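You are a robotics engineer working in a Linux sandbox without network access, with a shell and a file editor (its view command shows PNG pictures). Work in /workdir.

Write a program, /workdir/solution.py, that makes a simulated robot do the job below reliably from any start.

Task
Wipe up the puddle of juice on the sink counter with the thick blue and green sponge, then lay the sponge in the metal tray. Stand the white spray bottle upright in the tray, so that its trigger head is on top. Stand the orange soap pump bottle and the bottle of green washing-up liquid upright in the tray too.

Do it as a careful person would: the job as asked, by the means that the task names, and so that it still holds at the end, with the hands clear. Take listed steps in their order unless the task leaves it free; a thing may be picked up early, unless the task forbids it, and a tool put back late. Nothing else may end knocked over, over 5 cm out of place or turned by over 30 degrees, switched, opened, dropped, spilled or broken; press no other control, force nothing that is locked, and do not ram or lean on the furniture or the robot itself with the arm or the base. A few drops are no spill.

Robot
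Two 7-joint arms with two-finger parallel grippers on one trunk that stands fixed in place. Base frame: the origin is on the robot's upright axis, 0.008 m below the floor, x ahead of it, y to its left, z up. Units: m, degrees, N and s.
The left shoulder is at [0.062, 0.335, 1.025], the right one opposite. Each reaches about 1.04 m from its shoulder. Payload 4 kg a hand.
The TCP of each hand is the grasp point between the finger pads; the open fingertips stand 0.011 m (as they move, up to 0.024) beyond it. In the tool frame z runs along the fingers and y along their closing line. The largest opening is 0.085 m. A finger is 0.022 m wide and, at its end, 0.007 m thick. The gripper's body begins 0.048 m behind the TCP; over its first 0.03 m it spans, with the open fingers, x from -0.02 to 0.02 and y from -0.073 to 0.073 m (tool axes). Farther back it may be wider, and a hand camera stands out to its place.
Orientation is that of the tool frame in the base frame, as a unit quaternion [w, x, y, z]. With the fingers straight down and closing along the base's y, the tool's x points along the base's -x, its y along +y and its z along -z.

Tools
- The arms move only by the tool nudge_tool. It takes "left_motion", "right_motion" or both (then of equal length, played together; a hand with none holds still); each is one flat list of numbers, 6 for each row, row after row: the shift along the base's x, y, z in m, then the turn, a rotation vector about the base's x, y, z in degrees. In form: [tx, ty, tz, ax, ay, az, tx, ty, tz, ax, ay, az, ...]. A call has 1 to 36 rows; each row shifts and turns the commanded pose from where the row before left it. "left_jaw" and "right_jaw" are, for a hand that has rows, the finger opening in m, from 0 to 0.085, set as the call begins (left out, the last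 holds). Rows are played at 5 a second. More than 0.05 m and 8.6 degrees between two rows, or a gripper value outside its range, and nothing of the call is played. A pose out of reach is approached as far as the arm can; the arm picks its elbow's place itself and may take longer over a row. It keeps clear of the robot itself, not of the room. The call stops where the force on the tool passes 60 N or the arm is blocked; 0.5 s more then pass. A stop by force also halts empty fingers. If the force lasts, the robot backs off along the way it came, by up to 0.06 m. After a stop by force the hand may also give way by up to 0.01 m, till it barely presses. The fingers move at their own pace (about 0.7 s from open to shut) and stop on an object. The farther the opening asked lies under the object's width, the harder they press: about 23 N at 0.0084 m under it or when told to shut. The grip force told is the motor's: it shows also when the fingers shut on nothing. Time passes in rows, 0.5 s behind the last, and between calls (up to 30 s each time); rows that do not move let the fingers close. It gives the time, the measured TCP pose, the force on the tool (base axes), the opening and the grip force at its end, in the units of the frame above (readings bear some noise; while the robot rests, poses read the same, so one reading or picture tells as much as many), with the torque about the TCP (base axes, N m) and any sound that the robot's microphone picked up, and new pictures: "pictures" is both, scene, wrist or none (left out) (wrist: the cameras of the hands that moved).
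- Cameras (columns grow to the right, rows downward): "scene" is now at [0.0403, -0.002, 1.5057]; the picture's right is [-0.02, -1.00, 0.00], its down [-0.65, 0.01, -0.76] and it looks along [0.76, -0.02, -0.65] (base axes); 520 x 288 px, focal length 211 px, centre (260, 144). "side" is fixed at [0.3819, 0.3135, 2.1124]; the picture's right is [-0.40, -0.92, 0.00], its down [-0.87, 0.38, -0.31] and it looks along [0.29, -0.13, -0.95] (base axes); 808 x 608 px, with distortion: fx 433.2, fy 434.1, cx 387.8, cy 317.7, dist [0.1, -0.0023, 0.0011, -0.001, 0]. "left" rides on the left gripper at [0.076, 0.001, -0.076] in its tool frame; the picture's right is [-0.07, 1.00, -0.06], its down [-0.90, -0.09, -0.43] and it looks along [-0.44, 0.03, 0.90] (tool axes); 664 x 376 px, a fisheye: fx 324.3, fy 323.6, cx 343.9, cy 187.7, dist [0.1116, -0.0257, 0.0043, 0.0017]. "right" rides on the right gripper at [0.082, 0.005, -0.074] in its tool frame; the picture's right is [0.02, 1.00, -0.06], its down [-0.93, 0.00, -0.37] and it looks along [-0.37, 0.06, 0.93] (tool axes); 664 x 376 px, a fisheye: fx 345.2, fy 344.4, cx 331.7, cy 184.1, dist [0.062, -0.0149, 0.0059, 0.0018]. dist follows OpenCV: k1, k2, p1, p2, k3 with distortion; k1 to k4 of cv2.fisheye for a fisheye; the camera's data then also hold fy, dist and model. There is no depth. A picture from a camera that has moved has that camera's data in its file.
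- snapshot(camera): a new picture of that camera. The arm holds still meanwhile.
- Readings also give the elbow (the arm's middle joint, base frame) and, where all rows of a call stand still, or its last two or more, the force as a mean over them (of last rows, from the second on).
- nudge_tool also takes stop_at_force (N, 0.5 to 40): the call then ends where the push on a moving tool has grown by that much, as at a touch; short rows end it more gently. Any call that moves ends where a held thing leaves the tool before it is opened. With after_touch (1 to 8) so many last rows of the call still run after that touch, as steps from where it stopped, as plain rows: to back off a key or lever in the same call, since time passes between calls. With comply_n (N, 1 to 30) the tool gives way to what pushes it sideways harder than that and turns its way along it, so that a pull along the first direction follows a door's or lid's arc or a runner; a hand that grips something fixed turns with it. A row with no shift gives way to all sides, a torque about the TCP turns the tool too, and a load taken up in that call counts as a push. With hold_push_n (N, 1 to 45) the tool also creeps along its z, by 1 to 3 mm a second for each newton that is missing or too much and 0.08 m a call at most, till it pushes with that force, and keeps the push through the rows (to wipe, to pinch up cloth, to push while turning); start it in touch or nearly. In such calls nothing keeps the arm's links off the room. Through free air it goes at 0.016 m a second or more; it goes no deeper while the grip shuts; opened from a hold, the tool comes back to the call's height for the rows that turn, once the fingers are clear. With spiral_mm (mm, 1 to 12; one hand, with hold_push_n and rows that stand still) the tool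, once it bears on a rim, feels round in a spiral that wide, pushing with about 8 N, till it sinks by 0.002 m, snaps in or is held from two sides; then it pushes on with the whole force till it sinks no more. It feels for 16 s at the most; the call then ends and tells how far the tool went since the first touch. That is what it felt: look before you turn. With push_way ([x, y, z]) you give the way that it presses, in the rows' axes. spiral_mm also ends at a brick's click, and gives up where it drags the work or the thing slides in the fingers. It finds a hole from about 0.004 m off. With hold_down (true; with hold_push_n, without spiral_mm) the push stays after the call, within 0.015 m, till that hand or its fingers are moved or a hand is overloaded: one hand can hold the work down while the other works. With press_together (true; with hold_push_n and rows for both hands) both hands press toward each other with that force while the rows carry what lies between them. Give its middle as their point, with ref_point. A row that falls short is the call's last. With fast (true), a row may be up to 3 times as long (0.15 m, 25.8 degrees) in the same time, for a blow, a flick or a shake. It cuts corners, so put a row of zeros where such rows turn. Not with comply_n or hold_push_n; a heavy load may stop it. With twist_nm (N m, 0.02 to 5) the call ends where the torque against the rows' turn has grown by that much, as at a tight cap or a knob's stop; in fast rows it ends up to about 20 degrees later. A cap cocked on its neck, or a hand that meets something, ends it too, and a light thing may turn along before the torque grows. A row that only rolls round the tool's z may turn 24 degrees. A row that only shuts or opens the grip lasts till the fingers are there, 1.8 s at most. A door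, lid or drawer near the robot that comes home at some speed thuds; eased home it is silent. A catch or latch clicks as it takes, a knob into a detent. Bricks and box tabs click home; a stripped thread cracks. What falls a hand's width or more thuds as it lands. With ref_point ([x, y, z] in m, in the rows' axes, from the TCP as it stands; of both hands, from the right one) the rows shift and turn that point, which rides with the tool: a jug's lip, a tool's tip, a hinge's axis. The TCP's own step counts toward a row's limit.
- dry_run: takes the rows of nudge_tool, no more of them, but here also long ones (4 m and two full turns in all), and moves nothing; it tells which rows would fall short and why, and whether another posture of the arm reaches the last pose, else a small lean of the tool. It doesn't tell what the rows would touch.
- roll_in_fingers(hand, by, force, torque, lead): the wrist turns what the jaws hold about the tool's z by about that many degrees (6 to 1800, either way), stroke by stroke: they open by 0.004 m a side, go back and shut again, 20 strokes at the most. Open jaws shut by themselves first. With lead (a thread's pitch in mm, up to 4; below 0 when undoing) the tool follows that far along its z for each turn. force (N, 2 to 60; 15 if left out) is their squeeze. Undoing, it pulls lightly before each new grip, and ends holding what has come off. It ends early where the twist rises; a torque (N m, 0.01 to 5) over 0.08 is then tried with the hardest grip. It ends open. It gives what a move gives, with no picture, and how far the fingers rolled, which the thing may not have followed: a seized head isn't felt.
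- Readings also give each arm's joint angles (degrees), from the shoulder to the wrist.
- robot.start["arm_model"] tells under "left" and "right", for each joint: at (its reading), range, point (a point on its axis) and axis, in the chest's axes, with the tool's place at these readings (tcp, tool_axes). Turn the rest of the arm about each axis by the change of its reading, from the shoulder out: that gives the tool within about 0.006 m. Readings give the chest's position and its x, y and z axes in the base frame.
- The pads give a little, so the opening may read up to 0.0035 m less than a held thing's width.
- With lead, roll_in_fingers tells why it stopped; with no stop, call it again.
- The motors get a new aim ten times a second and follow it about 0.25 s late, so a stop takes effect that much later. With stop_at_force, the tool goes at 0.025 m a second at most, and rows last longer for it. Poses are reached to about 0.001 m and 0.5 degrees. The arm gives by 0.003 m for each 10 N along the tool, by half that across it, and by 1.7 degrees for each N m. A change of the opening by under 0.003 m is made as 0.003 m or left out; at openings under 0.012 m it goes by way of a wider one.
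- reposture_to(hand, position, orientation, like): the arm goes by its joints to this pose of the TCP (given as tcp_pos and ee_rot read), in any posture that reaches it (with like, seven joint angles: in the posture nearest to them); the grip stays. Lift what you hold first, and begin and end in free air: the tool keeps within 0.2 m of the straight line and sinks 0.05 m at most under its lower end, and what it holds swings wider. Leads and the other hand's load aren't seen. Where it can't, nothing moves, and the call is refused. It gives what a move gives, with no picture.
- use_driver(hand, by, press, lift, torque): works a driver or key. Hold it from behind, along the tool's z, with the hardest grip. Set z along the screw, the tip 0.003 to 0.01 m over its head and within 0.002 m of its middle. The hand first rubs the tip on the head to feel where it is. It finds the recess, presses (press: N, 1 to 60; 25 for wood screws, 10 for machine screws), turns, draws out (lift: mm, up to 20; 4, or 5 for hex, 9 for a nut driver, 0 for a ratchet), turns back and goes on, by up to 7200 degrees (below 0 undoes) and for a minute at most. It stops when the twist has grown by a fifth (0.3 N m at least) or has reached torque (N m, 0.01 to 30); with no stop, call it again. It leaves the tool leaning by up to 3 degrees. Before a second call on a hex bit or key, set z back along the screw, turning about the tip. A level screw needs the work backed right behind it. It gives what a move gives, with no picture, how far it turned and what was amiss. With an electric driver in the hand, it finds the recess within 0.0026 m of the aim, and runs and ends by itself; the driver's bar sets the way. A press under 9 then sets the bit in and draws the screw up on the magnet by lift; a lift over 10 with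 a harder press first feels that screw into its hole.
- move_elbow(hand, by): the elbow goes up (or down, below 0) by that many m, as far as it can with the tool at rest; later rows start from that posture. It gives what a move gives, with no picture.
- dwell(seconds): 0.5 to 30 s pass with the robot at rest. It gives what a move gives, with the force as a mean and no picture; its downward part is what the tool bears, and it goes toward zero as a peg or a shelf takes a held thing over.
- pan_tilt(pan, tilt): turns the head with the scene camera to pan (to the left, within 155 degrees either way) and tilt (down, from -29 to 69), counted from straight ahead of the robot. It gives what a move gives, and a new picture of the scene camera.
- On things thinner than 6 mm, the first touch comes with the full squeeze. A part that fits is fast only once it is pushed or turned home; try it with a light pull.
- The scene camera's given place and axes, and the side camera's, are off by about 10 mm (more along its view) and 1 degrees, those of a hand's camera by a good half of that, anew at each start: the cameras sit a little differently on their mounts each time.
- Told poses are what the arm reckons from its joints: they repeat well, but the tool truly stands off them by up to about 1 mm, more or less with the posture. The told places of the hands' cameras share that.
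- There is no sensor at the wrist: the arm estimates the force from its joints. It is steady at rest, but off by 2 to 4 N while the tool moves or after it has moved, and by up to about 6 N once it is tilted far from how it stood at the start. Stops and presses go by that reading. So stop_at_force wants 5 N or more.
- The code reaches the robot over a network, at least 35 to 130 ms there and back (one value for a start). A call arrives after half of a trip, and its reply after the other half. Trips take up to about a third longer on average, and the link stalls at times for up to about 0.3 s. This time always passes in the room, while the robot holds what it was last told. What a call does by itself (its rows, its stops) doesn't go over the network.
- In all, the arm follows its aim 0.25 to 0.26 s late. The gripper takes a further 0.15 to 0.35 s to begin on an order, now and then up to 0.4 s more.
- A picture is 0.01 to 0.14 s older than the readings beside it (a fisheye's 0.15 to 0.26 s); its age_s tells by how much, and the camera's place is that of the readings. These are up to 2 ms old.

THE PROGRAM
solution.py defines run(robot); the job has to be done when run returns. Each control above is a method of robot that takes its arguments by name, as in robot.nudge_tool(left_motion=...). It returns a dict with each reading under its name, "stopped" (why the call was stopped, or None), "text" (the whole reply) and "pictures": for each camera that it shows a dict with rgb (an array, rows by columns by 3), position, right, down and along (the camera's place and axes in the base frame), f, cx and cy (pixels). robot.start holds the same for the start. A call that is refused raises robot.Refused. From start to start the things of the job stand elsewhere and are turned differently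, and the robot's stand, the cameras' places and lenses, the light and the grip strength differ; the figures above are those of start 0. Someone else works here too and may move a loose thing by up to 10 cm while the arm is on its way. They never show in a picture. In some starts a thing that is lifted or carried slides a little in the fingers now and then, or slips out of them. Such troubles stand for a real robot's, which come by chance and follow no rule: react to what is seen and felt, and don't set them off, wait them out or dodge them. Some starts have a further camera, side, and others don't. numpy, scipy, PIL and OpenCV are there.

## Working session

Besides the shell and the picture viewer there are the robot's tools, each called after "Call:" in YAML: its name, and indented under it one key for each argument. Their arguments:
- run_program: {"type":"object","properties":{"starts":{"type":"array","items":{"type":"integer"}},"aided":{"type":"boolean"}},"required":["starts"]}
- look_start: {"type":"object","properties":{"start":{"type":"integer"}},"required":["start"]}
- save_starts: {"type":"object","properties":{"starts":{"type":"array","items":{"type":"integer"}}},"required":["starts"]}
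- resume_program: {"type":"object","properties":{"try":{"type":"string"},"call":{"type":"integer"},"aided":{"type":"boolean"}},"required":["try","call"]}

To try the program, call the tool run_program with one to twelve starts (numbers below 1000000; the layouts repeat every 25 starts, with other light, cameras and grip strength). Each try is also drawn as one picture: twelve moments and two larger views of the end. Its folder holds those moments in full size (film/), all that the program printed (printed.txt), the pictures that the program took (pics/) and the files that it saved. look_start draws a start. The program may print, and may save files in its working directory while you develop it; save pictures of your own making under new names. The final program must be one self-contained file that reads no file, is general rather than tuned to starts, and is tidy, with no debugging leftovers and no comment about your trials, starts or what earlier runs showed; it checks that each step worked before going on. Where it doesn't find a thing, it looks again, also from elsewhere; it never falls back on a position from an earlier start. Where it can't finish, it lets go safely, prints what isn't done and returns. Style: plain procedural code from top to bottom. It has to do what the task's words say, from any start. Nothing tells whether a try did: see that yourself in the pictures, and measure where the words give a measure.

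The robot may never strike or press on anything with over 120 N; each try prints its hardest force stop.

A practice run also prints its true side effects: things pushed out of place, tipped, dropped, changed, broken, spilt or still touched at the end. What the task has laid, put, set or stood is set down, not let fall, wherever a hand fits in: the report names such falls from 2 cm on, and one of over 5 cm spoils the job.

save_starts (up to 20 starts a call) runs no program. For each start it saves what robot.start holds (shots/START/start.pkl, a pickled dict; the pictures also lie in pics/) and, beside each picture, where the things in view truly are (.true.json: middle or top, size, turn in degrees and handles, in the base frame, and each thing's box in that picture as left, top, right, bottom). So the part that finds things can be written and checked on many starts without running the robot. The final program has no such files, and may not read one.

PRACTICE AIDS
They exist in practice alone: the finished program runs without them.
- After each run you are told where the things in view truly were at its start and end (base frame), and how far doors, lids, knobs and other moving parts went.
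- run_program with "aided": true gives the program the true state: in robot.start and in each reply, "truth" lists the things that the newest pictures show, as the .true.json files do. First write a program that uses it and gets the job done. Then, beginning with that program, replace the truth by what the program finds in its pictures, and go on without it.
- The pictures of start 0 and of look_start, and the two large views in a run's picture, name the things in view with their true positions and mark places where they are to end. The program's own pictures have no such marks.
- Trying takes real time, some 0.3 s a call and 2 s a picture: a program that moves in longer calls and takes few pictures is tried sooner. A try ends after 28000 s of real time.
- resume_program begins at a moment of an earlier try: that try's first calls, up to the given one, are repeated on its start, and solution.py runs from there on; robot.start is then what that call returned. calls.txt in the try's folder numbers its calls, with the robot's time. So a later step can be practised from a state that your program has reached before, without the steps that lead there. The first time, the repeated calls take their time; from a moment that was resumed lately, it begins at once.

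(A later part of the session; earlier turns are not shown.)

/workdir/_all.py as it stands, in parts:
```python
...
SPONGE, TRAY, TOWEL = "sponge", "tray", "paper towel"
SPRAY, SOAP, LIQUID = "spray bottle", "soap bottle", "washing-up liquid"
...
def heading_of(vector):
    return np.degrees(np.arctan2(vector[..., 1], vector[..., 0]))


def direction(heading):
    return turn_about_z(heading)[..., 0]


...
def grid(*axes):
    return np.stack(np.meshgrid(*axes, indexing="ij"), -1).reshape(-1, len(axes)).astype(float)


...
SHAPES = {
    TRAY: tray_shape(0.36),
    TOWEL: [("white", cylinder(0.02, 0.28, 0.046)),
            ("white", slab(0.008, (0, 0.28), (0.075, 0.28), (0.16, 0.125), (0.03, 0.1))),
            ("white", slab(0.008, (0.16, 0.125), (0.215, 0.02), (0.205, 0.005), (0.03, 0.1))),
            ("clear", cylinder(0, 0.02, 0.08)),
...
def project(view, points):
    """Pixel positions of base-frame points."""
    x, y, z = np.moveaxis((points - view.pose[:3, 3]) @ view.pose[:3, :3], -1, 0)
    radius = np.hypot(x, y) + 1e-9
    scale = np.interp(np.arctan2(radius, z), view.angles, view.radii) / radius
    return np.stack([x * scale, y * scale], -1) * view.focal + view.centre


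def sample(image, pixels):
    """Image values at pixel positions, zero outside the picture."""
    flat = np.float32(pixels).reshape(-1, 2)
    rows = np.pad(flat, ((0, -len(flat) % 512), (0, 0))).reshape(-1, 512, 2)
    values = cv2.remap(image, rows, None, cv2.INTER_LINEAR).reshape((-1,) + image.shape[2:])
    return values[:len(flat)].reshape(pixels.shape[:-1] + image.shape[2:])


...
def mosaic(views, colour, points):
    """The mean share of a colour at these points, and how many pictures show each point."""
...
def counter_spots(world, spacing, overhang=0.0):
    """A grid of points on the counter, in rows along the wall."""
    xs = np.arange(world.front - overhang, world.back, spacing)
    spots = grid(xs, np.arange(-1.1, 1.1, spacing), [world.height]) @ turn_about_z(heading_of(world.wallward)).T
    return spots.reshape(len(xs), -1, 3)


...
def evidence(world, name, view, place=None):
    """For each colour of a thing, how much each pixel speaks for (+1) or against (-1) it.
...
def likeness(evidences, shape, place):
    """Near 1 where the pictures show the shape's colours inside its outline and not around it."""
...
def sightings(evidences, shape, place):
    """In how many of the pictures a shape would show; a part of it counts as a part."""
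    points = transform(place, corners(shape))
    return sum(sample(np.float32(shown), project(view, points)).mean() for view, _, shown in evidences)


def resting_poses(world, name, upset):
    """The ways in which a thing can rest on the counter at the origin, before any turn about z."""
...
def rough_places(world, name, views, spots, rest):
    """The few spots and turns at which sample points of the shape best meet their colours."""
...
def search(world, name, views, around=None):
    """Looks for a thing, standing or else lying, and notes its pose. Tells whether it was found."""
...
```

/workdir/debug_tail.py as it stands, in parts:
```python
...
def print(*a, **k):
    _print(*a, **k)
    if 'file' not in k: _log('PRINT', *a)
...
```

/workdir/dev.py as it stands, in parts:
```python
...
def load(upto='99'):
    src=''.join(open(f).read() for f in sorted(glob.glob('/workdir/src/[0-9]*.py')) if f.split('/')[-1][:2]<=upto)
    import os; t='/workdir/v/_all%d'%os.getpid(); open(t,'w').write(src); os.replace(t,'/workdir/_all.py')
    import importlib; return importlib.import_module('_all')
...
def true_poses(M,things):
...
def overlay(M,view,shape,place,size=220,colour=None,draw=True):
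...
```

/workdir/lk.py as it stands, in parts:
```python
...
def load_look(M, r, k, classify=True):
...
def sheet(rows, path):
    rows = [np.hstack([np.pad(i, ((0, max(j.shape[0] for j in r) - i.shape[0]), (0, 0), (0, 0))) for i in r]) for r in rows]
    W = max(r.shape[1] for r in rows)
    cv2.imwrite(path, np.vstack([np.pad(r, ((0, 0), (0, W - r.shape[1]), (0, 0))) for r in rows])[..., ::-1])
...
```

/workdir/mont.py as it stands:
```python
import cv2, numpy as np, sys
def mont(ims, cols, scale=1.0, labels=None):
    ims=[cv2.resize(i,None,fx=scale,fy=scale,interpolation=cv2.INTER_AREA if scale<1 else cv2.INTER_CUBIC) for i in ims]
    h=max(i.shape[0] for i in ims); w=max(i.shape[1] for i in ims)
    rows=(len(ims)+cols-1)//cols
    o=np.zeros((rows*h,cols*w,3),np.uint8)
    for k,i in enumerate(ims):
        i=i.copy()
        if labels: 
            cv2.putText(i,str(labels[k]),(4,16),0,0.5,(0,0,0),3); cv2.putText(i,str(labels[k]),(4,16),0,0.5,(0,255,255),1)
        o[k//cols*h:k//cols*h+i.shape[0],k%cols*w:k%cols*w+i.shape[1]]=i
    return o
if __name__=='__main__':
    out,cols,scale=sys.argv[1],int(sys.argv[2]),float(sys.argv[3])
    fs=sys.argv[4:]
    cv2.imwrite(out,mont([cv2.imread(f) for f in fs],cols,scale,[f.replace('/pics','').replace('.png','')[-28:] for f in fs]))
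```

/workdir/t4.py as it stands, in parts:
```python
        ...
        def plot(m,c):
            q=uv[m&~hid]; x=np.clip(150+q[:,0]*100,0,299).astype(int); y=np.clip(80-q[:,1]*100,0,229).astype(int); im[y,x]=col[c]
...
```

```bash
cd /workdir && cat src/70_job.py; cat lk.py t45.py dev.py debug_tail.py
```

```text
# ---------------------------------------------------------------- handling a thing

def pick(world, name, goals):
    """Takes a thing with a grasp that suits the goals, and looks at it twice more on the way in."""
    plan, before = plan_pick(world, name, goals), world.things[name]
    if plan.cost > HOPELESS:
        raise RuntimeError("there is no safe way to take the " + name)
    hand = plan.hold.hand
    swing(world, hand, plan.route[0])
    go(world, hand, plan.route, **{hand + "_jaw": plan.opening})
    for far, near in ((0.08, 0.05), (0.04, 0.02)):
        if name not in refresh(world, look(world)):
            raise RuntimeError("the " + name + " isn't where it was")
        place = world.things[name]
        if name in (SOAP, LIQUID) and tilt_of(place) < 10:
            place = pose(place[:3, 3], before[:3, :3])
        if length((place - before)[:3, 3]) > 0.018 or length(turn_between(before, place)) > 20:
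            raise RuntimeError("the " + name + " has been moved")
        arrival = place @ np.linalg.inv(before) @ plan.arrival
        go(world, hand, [backed(arrival, far), backed(arrival, near)], 0.015)
    move(world, hand, [arrival], 0.005, stop_at_force=12)
    if length((tool_pose(world.reading, hand) - arrival)[:3, 3]) > 0.008:
        raise RuntimeError("the fingers didn't get around the " + name)
    width = set_jaw(world, hand, SPONGE_SQUEEZE if name == SPONGE else 0)
    if not (grips(world, hand) and 0.018 < width < plan.hold.width + 0.015):
        raise RuntimeError("the fingers didn't close on the " + name + " as they should")
    world.hold = plan.hold


def grips(world, hand):
    """Whether the fingers press on something."""
    return world.reading[hand + "_width"] > 0.004 and world.reading[hand + "_grip_force"] > 1.5


def inspect_hold(world):
    """Checks that the thing is still in the hand and how it sits there, and updates the others.
    Gives the pictures."""
    hold = world.hold
    if not grips(world, hold.hand):
        raise RuntimeError("the " + hold.name + " slipped out of the fingers")
    views = look(world)
    world.things[hold.name] = locate_in_hand(world, hold, views)
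    hold.grip = np.linalg.inv(world.things[hold.name]) @ tool_pose(world.reading, hold.hand)
    refresh(world, views)
    return views


def next_leg(world, path):
    """The part of a carrying path up to the next halt: after the lift, before the tray's rim, or
    after a hand's breadth, but never over the rim."""
    hold, path = world.hold, steps(path, 0.015, 4)
    places = path @ np.linalg.inv(hold.grip)
    lifted = level_of(hold.name, places) - world.height - LIFT
    clear = rim_distance(world, hold.name, places) > 0.015
    for index in range(2, len(path) - 3):
        if clear[index] and lifted[index] > -0.003 and (lifted[0] < -0.015 or not clear[index + 1] or index > 8):
            return path[:index + 1]
    return path


def carry(world, goals):
    """Brings the held thing gently over one of the goals, and gives that goal. The hold is
    inspected at every halt; a thing that has slid in the fingers is carried no farther."""
    hold = world.hold
    outline = corners(SHAPES[hold.name])
    for _ in range(20):
        raise_elbow(world, hold.hand)
        now = tool_pose(world.reading, hold.hand)
        place = now @ np.linalg.inv(hold.grip)
        plan = plan_carry(world, hold, joint_angles(world.reading, hold.hand), now, goals())
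        if plan.cost > HOPELESS:
            break
        if length((transform(plan.goal, outline) - transform(place, outline))[:, :2]).max() < 0.022:
            go(world, hold.hand, [shifted(plan.goal, max((place - plan.goal)[2, 3], 0.008) * UP) @ hold.grip], 0.01)
            return plan.goal
        leg = next_leg(world, plan.path)
        for stretch in np.array_split(leg, len(leg) // 15 + 1):
            raise_elbow(world, hold.hand)
            go(world, hold.hand, stretch, 0.02)
        inspect_hold(world)
        if (hold.grip - hold.taken)[2, 3] > 0.013:
            hold.taken = hold.grip
            raise RuntimeError("the " + hold.name + " has slid in the fingers")
    raise RuntimeError("there is no safe way to carry the " + hold.name)


def touch_down(world, goal):
    """Lowers the held thing onto the surface under it."""
    hold = world.hold
    if not move(world, hold.hand, [shifted(goal @ hold.grip, -0.02 * UP)], 0.004, stop_at_force=6):
        raise RuntimeError("the " + hold.name + " didn't touch down")


def lower(world, hand, depth):
    """Lowers a hand by this much, or until it meets something."""
    move(world, hand, [shifted(tool_pose(world.reading, hand), -depth * UP)], 0.004, stop_at_force=8)


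def open_wide(world, hand, name):
    """Opens the fingers around a thing as far as the others and the counter leave room."""
    now, points = tool_pose(world.reading, hand), obstacles(world, name)
    openings = np.linspace(OPEN, min(world.reading[hand + "_width"] + 0.01, OPEN), 6)
    costs = [hand_cramp(world, hand, steps([now, backed(now, 0.085)]), opening, points).max() for opening in openings]
    set_jaw(world, hand, openings[np.argmin(costs - 100 * openings)])


def leave_standing(world, hand, name):
    """Frees the fingers from a standing bottle, which may hang on one of them by a ledge. They sink
    a little as they open, and again as long as the bottle is seen to follow them."""
    set_jaw(world, hand, min(world.reading[hand + "_width"] + 0.012, OPEN))
    lower(world, hand, 0.005)
    open_wide(world, hand, name)
    for _ in range(3):
        now, before = tool_pose(world.reading, hand), world.things[name]
        move(world, hand, [backed(now, 0.025)], 0.01)
        place, quality = find(world, name, look(world), before[:3, 3])
        if quality < LIKE[name] / 2 or not 0.018 < length((place - before)[:3, 3]) < 0.07:
            break
        world.things[name] = place
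        lower(world, hand, 0.009 + (tool_pose(world.reading, hand) - now)[2, 3])
        aside = np.clip((place - now)[:3, 3] @ now[:3, 1], -0.03, 0.03)
        move(world, hand, [tool_pose(world.reading, hand) @ pose((0, aside, 0))], 0.005)


def release(world, hand):
    """Opens the fingers and draws them away."""
    name, world.hold = world.hold and world.hold.name, None
    if name in BOTTLES and grips(world, hand) and tilt_of(world.things[name]) < 45:
        leave_standing(world, hand, name)
    else:
        open_wide(world, hand, name)
    move(world, hand, [backed(tool_pose(world.reading, hand), 0.06)], 0.02)


def set_down(world, goals):
    """Brings the held thing to one of the goals, and lets go once it rests there."""
    name, hand = world.hold.name, world.hold.hand
    for _ in range(3):
        goal = carry(world, goals)
        touch_down(world, goal)
        inspect_hold(world)
        place = world.things[name]
        rest = at_level(name, settled(world, name, place), level_of(name, goal))
        if length(turn_between(place, rest)) < (25 if name == SPONGE else 6) and (place - rest)[2, 3] < 0.013:
            world.things[name] = rest
            release(world, hand)
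            return
    raise RuntimeError("the " + name + " doesn't come to rest")


def let_go(world):
    """After trouble: sets down what is held, and frees the fingers."""
    if world.hold and grips(world, world.hold.hand):
        name, hand = world.hold.name, world.hold.hand
        try:
            inspect_hold(world)
            place = settled(world, name, world.things[name])
            goals = spare_goals(world, name, [place], lambda poses: 80 * length((poses - place)[:, :2, 3])
                                + 0.08 * length(turn_between(place, poses)))
            set_down(world, lambda: goals)
        except (RuntimeError, world.robot.Refused):
            lower(world, hand, 2 * LIFT)
    for hand in HANDS:
        if grips(world, hand) or world.hold and world.hold.hand == hand:
            release(world, hand)


# ---------------------------------------------------------------- the steps of the job

def wipe(world):
    """Takes the sponge, sets it down beside the puddle and presses it to and fro across it,
    until no juice is seen any more."""
    puddle, middle = world.puddle, world.puddle.outline.mean(0)
    end = length(puddle.outline - middle).max()
    lane = max(end - 0.025, 0.01)
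    strokes = np.array([(0, -end - 0.045, 0), (0, end, 0), (lane, end, 0), (lane, -end, 0), (-lane, -end, 0),
                        (-lane, end, 0), (0, end, 0), (0, -end, 0)])
    sweep = strokes - strokes[0]

    def goals():
        poses = pose(middle, turn_about_z(np.arange(0, 360, 15))) @ pose(strokes[0])
        on_tray = depth_in_tray(world, transform(poses[:, None] @ pose(sweep), corners(SHAPES[SPONGE])))
        return make_goals(poses, cramp(np.minimum(-on_tray.max((1, 2)), ROOM)), sweep)

    pick(world, SPONGE, goals())
    for _ in range(3):
        goal, hand = carry(world, goals), world.hold.hand
        above = tool_pose(world.reading, hand)
        touch_down(world, goal)
        path = shifted(tool_pose(world.reading, hand), sweep @ goal[:3, :3].T)
        if move(world, hand, path, 0.02, hold_push_n=8, push_way=[0, 0, -1]):
            raise RuntimeError(world.reading["stopped"])
        go(world, hand, [shifted(tool_pose(world.reading, hand), 0.03 * UP), above], 0.02)
        puddle.wiped, puddle.gone = True, not juice_left(world, inspect_hold(world))
        if puddle.gone:
            break


def put_in_tray(world, name, corner=None):
    """Takes a thing, unless it is in the hand already, and sets it down upright in the tray."""
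    def goals():
        result = tray_goals(world, name, TRAY_CORNERS)
        result.costs += 1.5 * np.resize([corner not in (None, other) for other in TRAY_CORNERS], len(result.costs))
        return result

    if not world.hold:
        pick(world, name, goals())
    set_down(world, goals)


def handy_goals(world, name):
    """Other places for a thing, near the tray: upright, or else lying close by with its top toward the wall."""
    place = world.things[name]

    def extra_cost(poses):
        tops = transform(poses, [GRASPS[name][0].grip[:3, 3]])[:, 0]
        reach = np.min([length((tops - arm.shoulder)[:, :2]) for arm in world.arms.values()], 0)
        lying = 3 + 4 * ramp(reach, 0.5, 0.7) + 2 * ramp(poses[:, :3, 2] @ world.wallward, 0.7, -0.7)
        unmoved = ramp(length((poses - place)[:, :2, 3]), 0.06, 0)
        return 10 * ramp(-depth_in_tray(world, tops), 0.15, 0.45) + 10 * unmoved + lying * (poses[:, 2, 2] < 0.5)

    return spare_goals(world, name, [upright(place), place], extra_cost)


def bring_nearer(world, name):
    """Moves a thing to where it can be taken with a better grasp."""
    goals = handy_goals(world, name)
    pick(world, name, goals)
    set_down(world, lambda: goals)


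def in_tray(world, name):
    if name not in world.things or TRAY not in world.things:
        return False
    place = world.things[name]
    return (depth_in_tray(world, transform(place, SHAPES[name][0][1])).min() > -0.004
            and (name == SPONGE or tilt_of(place) < 10))


def work(world):
    """Does the steps in their order. After each, and after any trouble, it takes stock and goes on
    with what is still to do; a thing that keeps failing waits until the others are done."""
    attempts = dict.fromkeys((SPONGE,) + BOTTLES, 0)
    while TRAY in world.things:
        wet = world.puddle and not world.puddle.wiped
        left = [name for name in attempts if name in world.things and attempts[name] < ATTEMPTS
                and (name == SPONGE and wet or not in_tray(world, name))]
        if not left:
            break
        left = [name for name in left if attempts[name] < ATTEMPTS - 3] or left
        name = left[0]
        try:
            if name == SPONGE and wet:
                wipe(world)
                put_in_tray(world, name)
            else:
                name, corner = choose_corner(world, left if name == SOAP else [name], left)
                if corner:
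                    put_in_tray(world, name, corner)
                else:
                    bring_nearer(world, name)
        except (RuntimeError, world.robot.Refused) as trouble:
            print("Trouble:", trouble)
            let_go(world)
        attempts[name] += 1
        for hand in HANDS:
            park(world, hand)
        take_stock(world, look(world))


def run(robot):
    start = robot.start
    world = SimpleNamespace(robot=robot, reading=start, facing=start["head pan, tilt"][0], hold=None, puddle=None,
                            arms={hand: arm_from_model(start, hand) for hand in HANDS}, things={}, shapes=dict(SHAPES),
                            mounts={camera: np.eye(4) for camera in ("scene",) + HANDS}, casts={})
    survey(world)
    work(world)
    undone = [] if world.puddle and world.puddle.gone else ["the puddle isn't wiped up"]
    undone += ["the " + name + " isn't in the tray as asked" for name in (SPONGE,) + BOTTLES if not in_tray(world, name)]
    print("Not done: " + "; ".join(undone) + "." if undone else "Done.")
"""Helpers for the look dumps."""
import pickle, glob, sys, cv2, numpy as np
from types import SimpleNamespace
import dev
def run_dir(r):
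    return sorted(glob.glob('/workdir/runs/%03d_start%s' % (int(str(r).split(':')[0]), (str(r) + ':*').split(':')[1])))[0]
def load_look(M, r, k, classify=True):
    d = pickle.load(open('%s/look%02d.pkl' % (run_dir(r), int(k)), 'rb'))
    w = SimpleNamespace(**d['world'])
    vs = []
    for v in d['views']:
        v = SimpleNamespace(**v); v.rgb = cv2.imdecode(v.rgb, 1)
        vs.append(M.classify(w, v) if classify else v)
    tray = w.shapes[M.TRAY]; w.shapes = dict(M.SHAPES); w.shapes[M.TRAY] = M.tray_shape(2 * M.corners(tray)[:, 0].max() + 0.0003)
    return w, vs, d['truth']
def draw(M, w, v, things=None, scale=1, mask=True):
    im = cv2.resize(v.rgb, None, fx=scale, fy=scale, interpolation=cv2.INTER_CUBIC)
    if mask:
        cs, _ = cv2.findContours(cv2.resize(np.uint8(v.hidden), None, fx=scale, fy=scale, interpolation=0), cv2.RETR_LIST, cv2.CHAIN_APPROX_NONE)
        cv2.drawContours(im, cs, -1, (255, 0, 0), 1)
    for n, p in (things or w.things).items():
        for c, pts in w.shapes[n]:
            px = (M.project(v, M.transform(p, pts)) + .5) * scale - .5
            if abs(px).max() < 3000: cv2.polylines(im, [cv2.convexHull(np.int32(np.round(px * 16)))], True, (255, 0, 255), 1, cv2.LINE_AA, 4)
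    return im
def sheet(rows, path):
    rows = [np.hstack([np.pad(i, ((0, max(j.shape[0] for j in r) - i.shape[0]), (0, 0), (0, 0))) for i in r]) for r in rows]
    W = max(r.shape[1] for r in rows)
    cv2.imwrite(path, np.vstack([np.pad(r, ((0, 0), (0, W - r.shape[1]), (0, 0))) for r in rows])[..., ::-1])
if __name__ == '__main__':
    M = dev.load(); rows = []
    for k in sys.argv[2:]:
        w, vs, t = load_look(M, sys.argv[1], k)
        rows.append([draw(M, w, v) for v in vs])
    sheet(rows, '/workdir/v/lk.png')
from dev import *; M=load(); from _all import *; import lk
rows=[]
for r in sys.argv[1:]:
    w,vs,t=lk.load_look(M,r,1); print(r,{k:np.round(v,2).tolist() for k,v in w.casts.items()})
    rows.append([vs[i].rgb for i in (0,1,3)])
lk.sheet(rows,'v/lk.png')
import glob,pickle,json,sys,time
from mont import mont
def load(upto='99'):
    src=''.join(open(f).read() for f in sorted(glob.glob('/workdir/src/[0-9]*.py')) if f.split('/')[-1][:2]<=upto)
    import os; t='/workdir/v/_all%d'%os.getpid(); open(t,'w').write(src); os.replace(t,'/workdir/_all.py')
    import importlib; return importlib.import_module('_all')
def surveys():
    d={}
    for f in glob.glob('/workdir/runs/00[56]_start*/survey.pkl'):
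        d[int(f.split('start')[1].split('/')[0])]=f
    for s in sorted(d): yield s,pickle.load(open(d[s],'rb'))
def truth0(s):
    d={}
    for f in glob.glob(f'/workdir/shots/{s}/pics/*.true.json'):
        for o in json.load(open(f))['things']: d[o['name']]=o
    return d
def survey_world(M,o):
    import numpy as np
    w=M.SimpleNamespace(arms={h:M.arm_from_model(o[0],h) for h in M.HANDS},casts={},things={},shapes=dict(M.SHAPES),mounts={c:np.eye(4) for c in('left','right','scene')})
    views=[M.make_view(w,c,p,r) for r in o for c,p in r['pictures'].items() if c!='side' and not (c=='scene' and r is o[0])]
    return w,views
def true_poses(M,things):
    import numpy as np
    d={o['name']:o for o in things} if isinstance(things,list) else things; out={}
    for n,k in(('spray bottle',M.SPRAY),('hand soap bottle',M.SOAP),('washing-up liquid bottle',M.LIQUID),('baking tray',M.TRAY)):
        if n in d:
            o=d[n]; yaw=o['yaw']+(180 if k==M.SPRAY else 0)
            if k==M.SPRAY and 'spray bottle trigger' in d and o['tilt']<30:
                t=np.array(d['spray bottle trigger']['centre'])-o['centre']
                if abs(M.wrap(M.heading_of(t)-yaw))>90: yaw+=180
            p=np.array(o['centre'])-[0,0,o['size'][2]/2]
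            if k==M.SPRAY: p=p-0.003*M.direction(yaw)
            out[k]=M.pose(p,M.turn_about_z(yaw))
    if 'sponge' in d:
        o=d['sponge']; c=np.array(o['corners'])[:,:2]; a,b=c[1]-c[0]+c[2]-c[3],c[2]-c[1]+c[3]-c[0]
        e=a if np.linalg.norm(a)>np.linalg.norm(b) else b
        out[M.SPONGE]=M.pose(np.array(o['centre'])-[0,0,0.0165],M.turn_about_z(M.heading_of(e)))
    return out
def calibrated(M,only=None):
    cal=pickle.load(open('/workdir/cal.pkl','rb'))
    for s,o in surveys():
        if only and s not in only: continue
        w,views=survey_world(M,o); w.mounts,w.casts,w.height=cal[s]
        for v in views: v.pose=v.told@w.mounts[v.camera]; M.classify(w,v)
        yield s,w,views
def overlay(M,view,shape,place,size=220,colour=None,draw=True):
    import numpy as np,cv2
    px=M.project(view,M.transform(place,M.corners(shape))); c=(px.max(0)+px.min(0))/2; r=np.ptp(px,axis=0).max()*0.6; k=size/2/r
    A=np.array([[k,0,size/2-k*c[0]],[0,k,size/2-k*c[1]]])
    src=view.rgb[...,::-1] if colour is None else np.uint8(np.dstack([view.colours[colour]*255]*3))
    im=cv2.warpAffine(np.ascontiguousarray(src),A,(size,size),flags=cv2.INTER_CUBIC)
    for col,p in shape if draw else []:
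        h=cv2.convexHull(np.int32(((M.project(view,M.transform(place,p))-c)*k+size/2)*16)); cv2.polylines(im,[h],True,(255,0,255),1,cv2.LINE_AA,4)
    return im


# ================================================================ development logging
import pickle as _pk, time as _time, traceback as _tb
_L = SimpleNamespace(f=None, n=0, truth={}, k=0, clock=0)
_NAMES = {'spray bottle': SPRAY, 'hand soap bottle': SOAP, 'washing-up liquid bottle': LIQUID, 'baking tray': TRAY, 'sponge': SPONGE}
_MID = {SPRAY: (0.003, 0, 0.135), SOAP: (0, 0, 0.069), LIQUID: (0, 0, 0.1015), TRAY: (0, 0, 0.0125), SPONGE: (0, 0, 0.016), TOWEL: (0, 0, 0)}
def _log(*a):
    print('%6.1f' % _L.clock, *a, file=_L.f, flush=True)
def _r(v, k=3): return np.round(np.asarray(v, float), k).tolist()
def _err(name, place):
    c = transform(place, [_MID[name]])[0]; t = _L.truth.get(name)
    s = '%s at %s yaw %.0f tilt %.0f' % (name[:6], _r(c), heading_of(place[:3, 0]), tilt_of(place))
    if t: s += ' ERR %s' % np.int32(np.round((c - t['centre']) * 1000)).tolist() + (' dyaw %.0f truetilt %s' % (wrap(2 * (heading_of(place[:3, 0]) - t['yaw'])) / 2, t['tilt']) if 'yaw' in t else '')
    return s
class _Robot:
    def __init__(s, r): s.r, s.start, s.Refused = r, r.start, r.Refused
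    def __getattr__(s, name):
        def call(**kw):
            _L.n += 1
            try: rep = getattr(s.r, name)(**kw)
            except s.Refused as e:
                _log('#%d' % _L.n, name, 'REFUSED', e); raise
            _L.clock = rep.get('clock', _L.clock); ch = ''
            for t in rep.get('truth') or []:
                n = _NAMES.get(t['name'])
                if n:
                    o = _L.truth.get(n)
                    if o and (length(np.subtract(o['centre'], t['centre'])) > 0.0025 or abs(o.get('tilt', 0) - t.get('tilt', 0)) > 1): ch += ' T:%s %s y%s t%s' % (n[:4], t['centre'], t.get('yaw'), t.get('tilt'))
                    _L.truth[n] = t
            if name != 'snapshot':
                h = kw.get('hand') or ('left' if 'left_motion' in kw else 'right')
                _log('#%d' % _L.n, name[:5], h[0], len(kw.get(h + '_motion', [])) // 6, {k: v for k, v in kw.items() if k[-6:] != 'motion' and k not in ('hand', 'position', 'orientation', 'like', 'push_way')} or '', rep[h + '_tcp_pos'], 'F', rep[h + '_force'], 'w', rep[h + '_width'], rep[h + '_grip_force'], 'q', np.int32(rep[h + '_joint angles']).tolist(), (rep['stopped'] or '').replace('the force on the tool changed by as much as was asked', 'FORCE')[11:130], [(k, rep[k]) for k in rep if k not in s.start and 'allow' not in k and k != 'taken' and 'mean f' not in k and 'stopped in' not in k] or '', ch)
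            elif ch: _log('#%d' % _L.n, 'snap', ch)
            return rep
        return call
def _dump(world, views, tag):
    _L.k += 1
    w = {k: v for k, v in vars(world).items() if k not in ('robot', 'reading', 'views')}
    strip = lambda r: {k: v for k, v in r.items() if k != 'pictures'}
    vs = [dict({k: x for k, x in vars(v).items() if k not in ('colours', 'hidden')}, reading=strip(v.reading), rgb=cv2.imencode('.png', v.rgb)[1]) for v in views]
    _pk.dump(dict(world=dict(w, reading=strip(world.reading)), views=vs, truth=dict(_L.truth), call=_L.n), open('look%02d.pkl' % _L.k, 'wb'))
    _log('LOOK', _L.k, tag)
def _hook(name, after):
    f = globals()[name]
    def g(*a, **k):
        r = f(*a, **k); after(r, *a, **k); return r
    globals()[name] = g
_hook('look', lambda r, w, *a, **k: _dump(w, r, ''))
_hook('find_counter', lambda r, w, v: _dump(w, v, 'survey h %.4f front %.3f back %.3f' % (w.height, w.front, w.back)))
_hook('find', lambda r, w, n, *a, **k: _log('  find', k or '', _err(n, r[0]), 'q %.2f' % r[1]))
_hook('relocate', lambda r, w, n, *a, **k: _log('  reloc', r, _err(n, w.things[n])))
_hook('locate_in_hand', lambda r, w, h, v: _log('  INHAND', _err(h.name, r), 'slid %.0f' % (1000 * (np.linalg.inv(r) @ tool_pose(w.reading, h.hand) - h.taken)[2, 3]), '| before', _err(h.name, w.things[h.name])[6:]))
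_hook('find_puddle', lambda r, *a, **k: _log('  puddle', r and (_r(r.outline.mean(0)), 'tint %.3f' % r.tint)))
_hook('redness', lambda r, *a: _log('  redness', len(r), _r(np.percentile(np.r_[r, 0], (50, 98)))))
def _plan(p, w, n, *a, **k):
    if 'effort' not in k:
        if not np.isfinite(p.cost): return _log('PICK', n, 'none')
        g = p.hold.grip
        _log('PICK %s %s az %.0f pitch %.0f h %.3f skew %.0f cost %.1f' % (n, p.hold.hand, heading_of(g[:3, 2] + 1e-3 * g[:3, 0]), np.degrees(np.arcsin(-g[2, 2])), g[2, 3], length(turn_between(w.things[n] @ g, p.arrival)), p.cost))
_hook('plan_pick', _plan)
_run, _print = run, print
def print(*a, **k):
    _print(*a, **k)
    if 'file' not in k: _log('PRINT', *a)
def run(robot):
    _L.f = open('log.txt', 'w'); _L.n = _L.k = 0; _L.truth = {}; t = _time.time()
    try: _run(_Robot(robot))
    except Exception: _log(_tb.format_exc()); raise
    _log('END real %.0f s cpu %.0f s' % (_time.time() - t, _time.process_time()))
```

```bash
cd /workdir && cat > t46.py <<'E'
from dev import *; M=load(); from _all import *; import lk
w,vs,t=lk.load_look(M,'26:64',1)
print(t.keys(), w.casts)
for n in (SOAP,SPRAY): print(n,search(w,n,vs))
tp=true_poses(M,{'sponge':t[SPONGE]})[SPONGE]; print(tp)
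spots=counter_spots(w,0.012,0.04).reshape(-1,3)
print(np.round(rough_places(w,SPONGE,vs,spots,resting_poses(w,SPONGE,False)[0]),3))
seen=[evidence(w,SPONGE,v,tp) for v in vs]
print(likeness(seen,SHAPES[SPONGE],tp),sightings(seen,SHAPES[SPONGE],tp))
rows=[[overlay(M,v,SHAPES[SPONGE],tp,colour=c)[...,::-1] for v in vs] for c in (None,'green','foam')]
lk.sheet(rows,'v/lk.png')
E
python3 t46.py
```

```text
dict_keys(['sponge', 'tray', 'spray bottle', 'soap bottle', 'washing-up liquid']) {'scene': array([ 0.00996804, -0.0497272 ], dtype=float32), 'left': array([ 0.01544762, -0.03534412], dtype=float32), 'right': array([-0.00133705, -0.03265333], dtype=float32)}
soap bottle True
spray bottle True
[[ 0.16710823 -0.98593856  0.          0.589     ]
 [ 0.98593856  0.16710823  0.          0.591     ]
 [ 0.          0.          1.          0.9125    ]
 [ 0.          0.          0.          1.        ]]
[[ 0.345 -1.275  0.   ]
 [ 0.049 -1.176  0.   ]
 [ 0.068 -1.12   0.   ]
 [ 0.087 -1.063  0.   ]
 [ 0.106 -1.006  0.   ]
 [ 0.125 -0.949  0.   ]
 [ 0.171 -0.926  0.   ]
 [ 0.102 -1.169  0.   ]]
0.8137628343232407 4.7096357
```

View /workdir/v/lk.png

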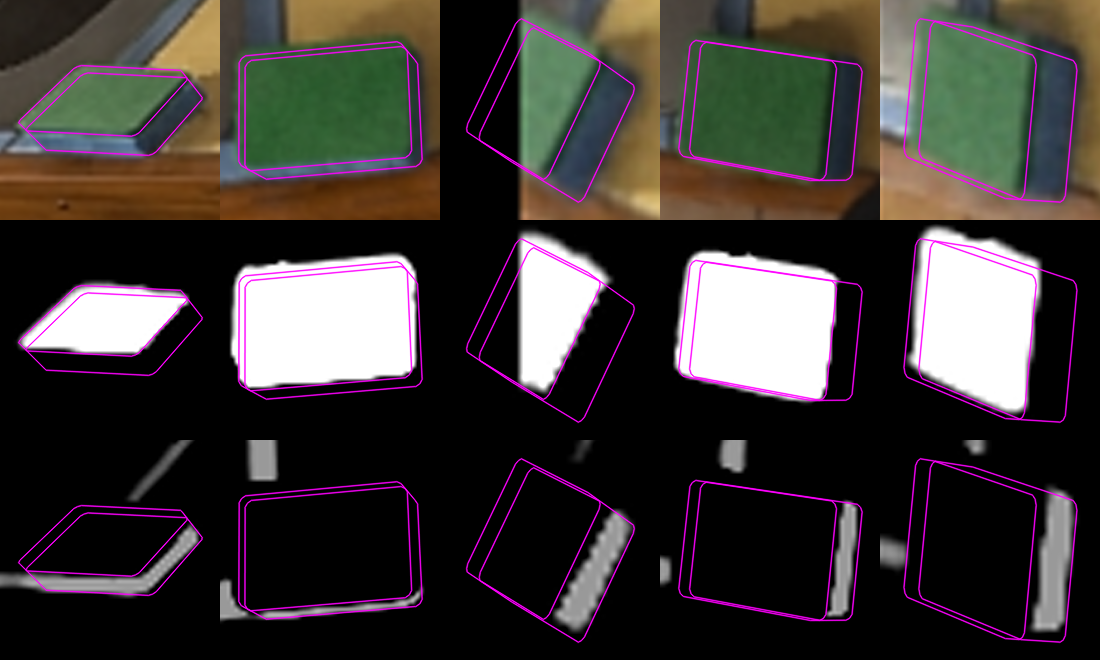

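```bash
cd /workdir && cat > t47.py <<'E'
from dev import *; M=load(); from _all import *; import lk
rows=[]
for r in sys.argv[1:]:
    w,vs,t=lk.load_look(M,r,1)
    print(r,w.front,w.back,heading_of(w.wallward))
    f,b=w.front,w.back
    w.front,w.back=b-0.8,b+0.1
    pts=counter_spots(w,0.005)
    ims=[]
    tot=0;cnt=0
    for v in vs:
        s=sample(np.float32(np.dstack([v.rgb,np.ones(v.hidden.shape)])*~v.hidden[...,None]),project(v,pts)); tot=tot+s[...,:3]; cnt=cnt+s[...,3:]
    ims.append(np.uint8(tot/(cnt+1e-6)))
    y,c=mosaic(vs,'yellow',pts); bl,c=mosaic(vs,'blue',pts)
    ims.append(np.uint8(np.dstack([y*255,y*255,bl*255])*(c>1.5)[...,None]))
    for im in ims:
        for x in (f,b): im[int((x-w.front)/0.005),::4]=(255,0,0)
    rows.append([im[::-1,::-1] for im in ims])
lk.sheet(rows,'v/lk.png')
E
python3 t47.py 26:67 26:64 26:66 26:75; ls runs | awk -F_ '$1>=15' | sed 's/.*start//' | sort -n | uniq | wc -l; ls runs/*/look01.pkl | wc -l
```

```text
26:67 0.6520000000000015 1.0160000000000018 -5.5
26:64 0.4600000000000013 1.0000000000000018 -18.5
26:66 0.5040000000000013 1.0760000000000018 3.5
26:75 0.5040000000000013 1.0720000000000018 7.0
58
87
```

View /workdir/v/lk.png

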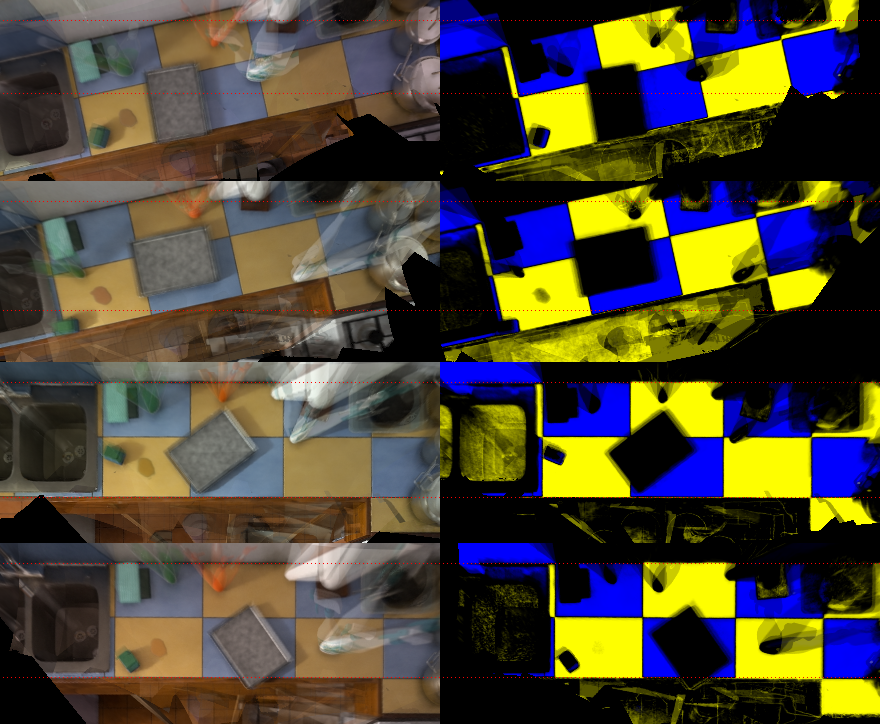

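```bash
cd /workdir && cat > t48.py <<'E'
from dev import *; M=load(); from _all import *; import lk
import matplotlib; matplotlib.use('Agg'); import matplotlib.pyplot as plt
fig,ax=plt.subplots(2,4,figsize=(16,8))
for i,r in enumerate(sys.argv[1:]):
    world,views,t=lk.load_look(M,r,1)
    points = grid(np.arange(-0.1, 1.5, 0.004), np.arange(-1.1, 1.1, 0.004), [world.height])
    points[:, :2] += np.random.default_rng(0).uniform(-0.002, 0.002, (len(points), 2))
    bins, tiles = np.arange(-1, 2, 0.004), {}
    for colour in ("blue", "yellow"):
        share, count = mosaic(views, colour, points)
        tiles[colour] = points[(share > 0.6) & (count > 1.5)]
    def edges(colour, heading):
        profile = np.histogram(tiles[colour] @ direction(heading), bins)[0].astype(float)
        return ndimage.gaussian_filter1d(profile, 2, order=1)
    A=np.arange(-75,75,0.5)
    ax[0,i].plot(A,[np.sum(edges("blue", a) ** 2)+np.sum(edges("blue", a+90) ** 2) for a in A])
    for c,k in (('blue','b'),('yellow','y')): ax[1,i].plot(-tiles[c][::7,1],tiles[c][::7,0],k+',')
    ax[1,i].axis('equal'); ax[0,i].set_title('%s %.1f'%(r,heading_of(world.wallward)))
plt.tight_layout(); plt.savefig('v/lk.png',dpi=70)
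E
python3 t48.py 26:67 26:64 26:66 26:75
```

```text
Traceback (most recent call last):
  File "/workdir/t48.py", line 2, in <module>
    import matplotlib; matplotlib.use('Agg'); import matplotlib.pyplot as plt
    ^^^^^^^^^^^^^^^^^
ModuleNotFoundError: No module named 'matplotlib'
```

View /workdir/v/lk.png

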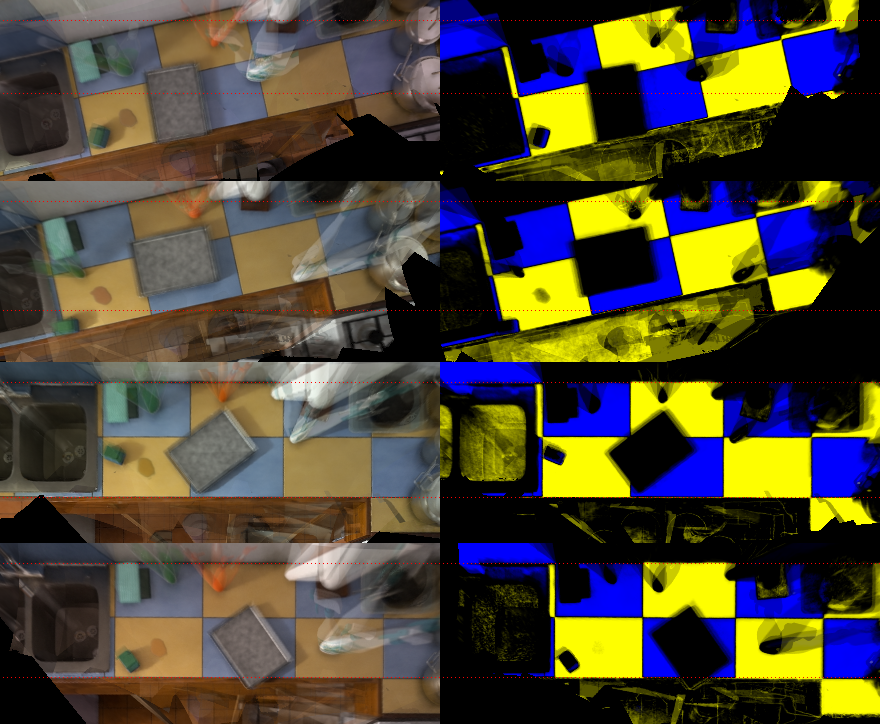

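```bash
cd /workdir && python3 - <<'E'
s=open('t48.py').read()
s=s.replace("import matplotlib; matplotlib.use('Agg'); import matplotlib.pyplot as plt\nfig,ax=plt.subplots(2,4,figsize=(16,8))\n","")
s=s[:s.index("    ax[0,i].plot")]+'''    S=np.array([np.sum(edges("blue", a) ** 2)+np.sum(edges("blue", a+90) ** 2) for a in A])
    pk=[k for k in np.argsort(-S) if 0<k<len(S)-1 and S[k]>=S[k-1] and S[k]>=S[k+1]][:6]
    print(r,heading_of(world.wallward),[(A[k],int(S[k])) for k in pk])
'''
open('t48.py','w').write(s)
E
python3 t48.py 26:67 26:64 26:66 26:75
```

```text
26:67 -5.5 [(np.float64(-5.5), 10477), (np.float64(7.5), 10261), (np.float64(9.5), 9078), (np.float64(0.5), 8957), (np.float64(14.0), 7542), (np.float64(3.5), 7513)]
26:64 -18.5 [(np.float64(-18.5), 12067), (np.float64(71.5), 11962), (np.float64(-6.0), 11740), (np.float64(-4.0), 11183), (np.float64(-15.0), 9172), (np.float64(-14.0), 9169)]
26:66 3.5 [(np.float64(3.5), 13733), (np.float64(0.5), 8650), (np.float64(9.5), 8611), (np.float64(-2.5), 8195), (np.float64(-10.5), 6949), (np.float64(-9.0), 6922)]
26:75 7.0 [(np.float64(7.0), 12399), (np.float64(-5.0), 8091), (np.float64(-1.5), 8077), (np.float64(0.0), 7630), (np.float64(-7.5), 7463), (np.float64(3.5), 6810)]
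```

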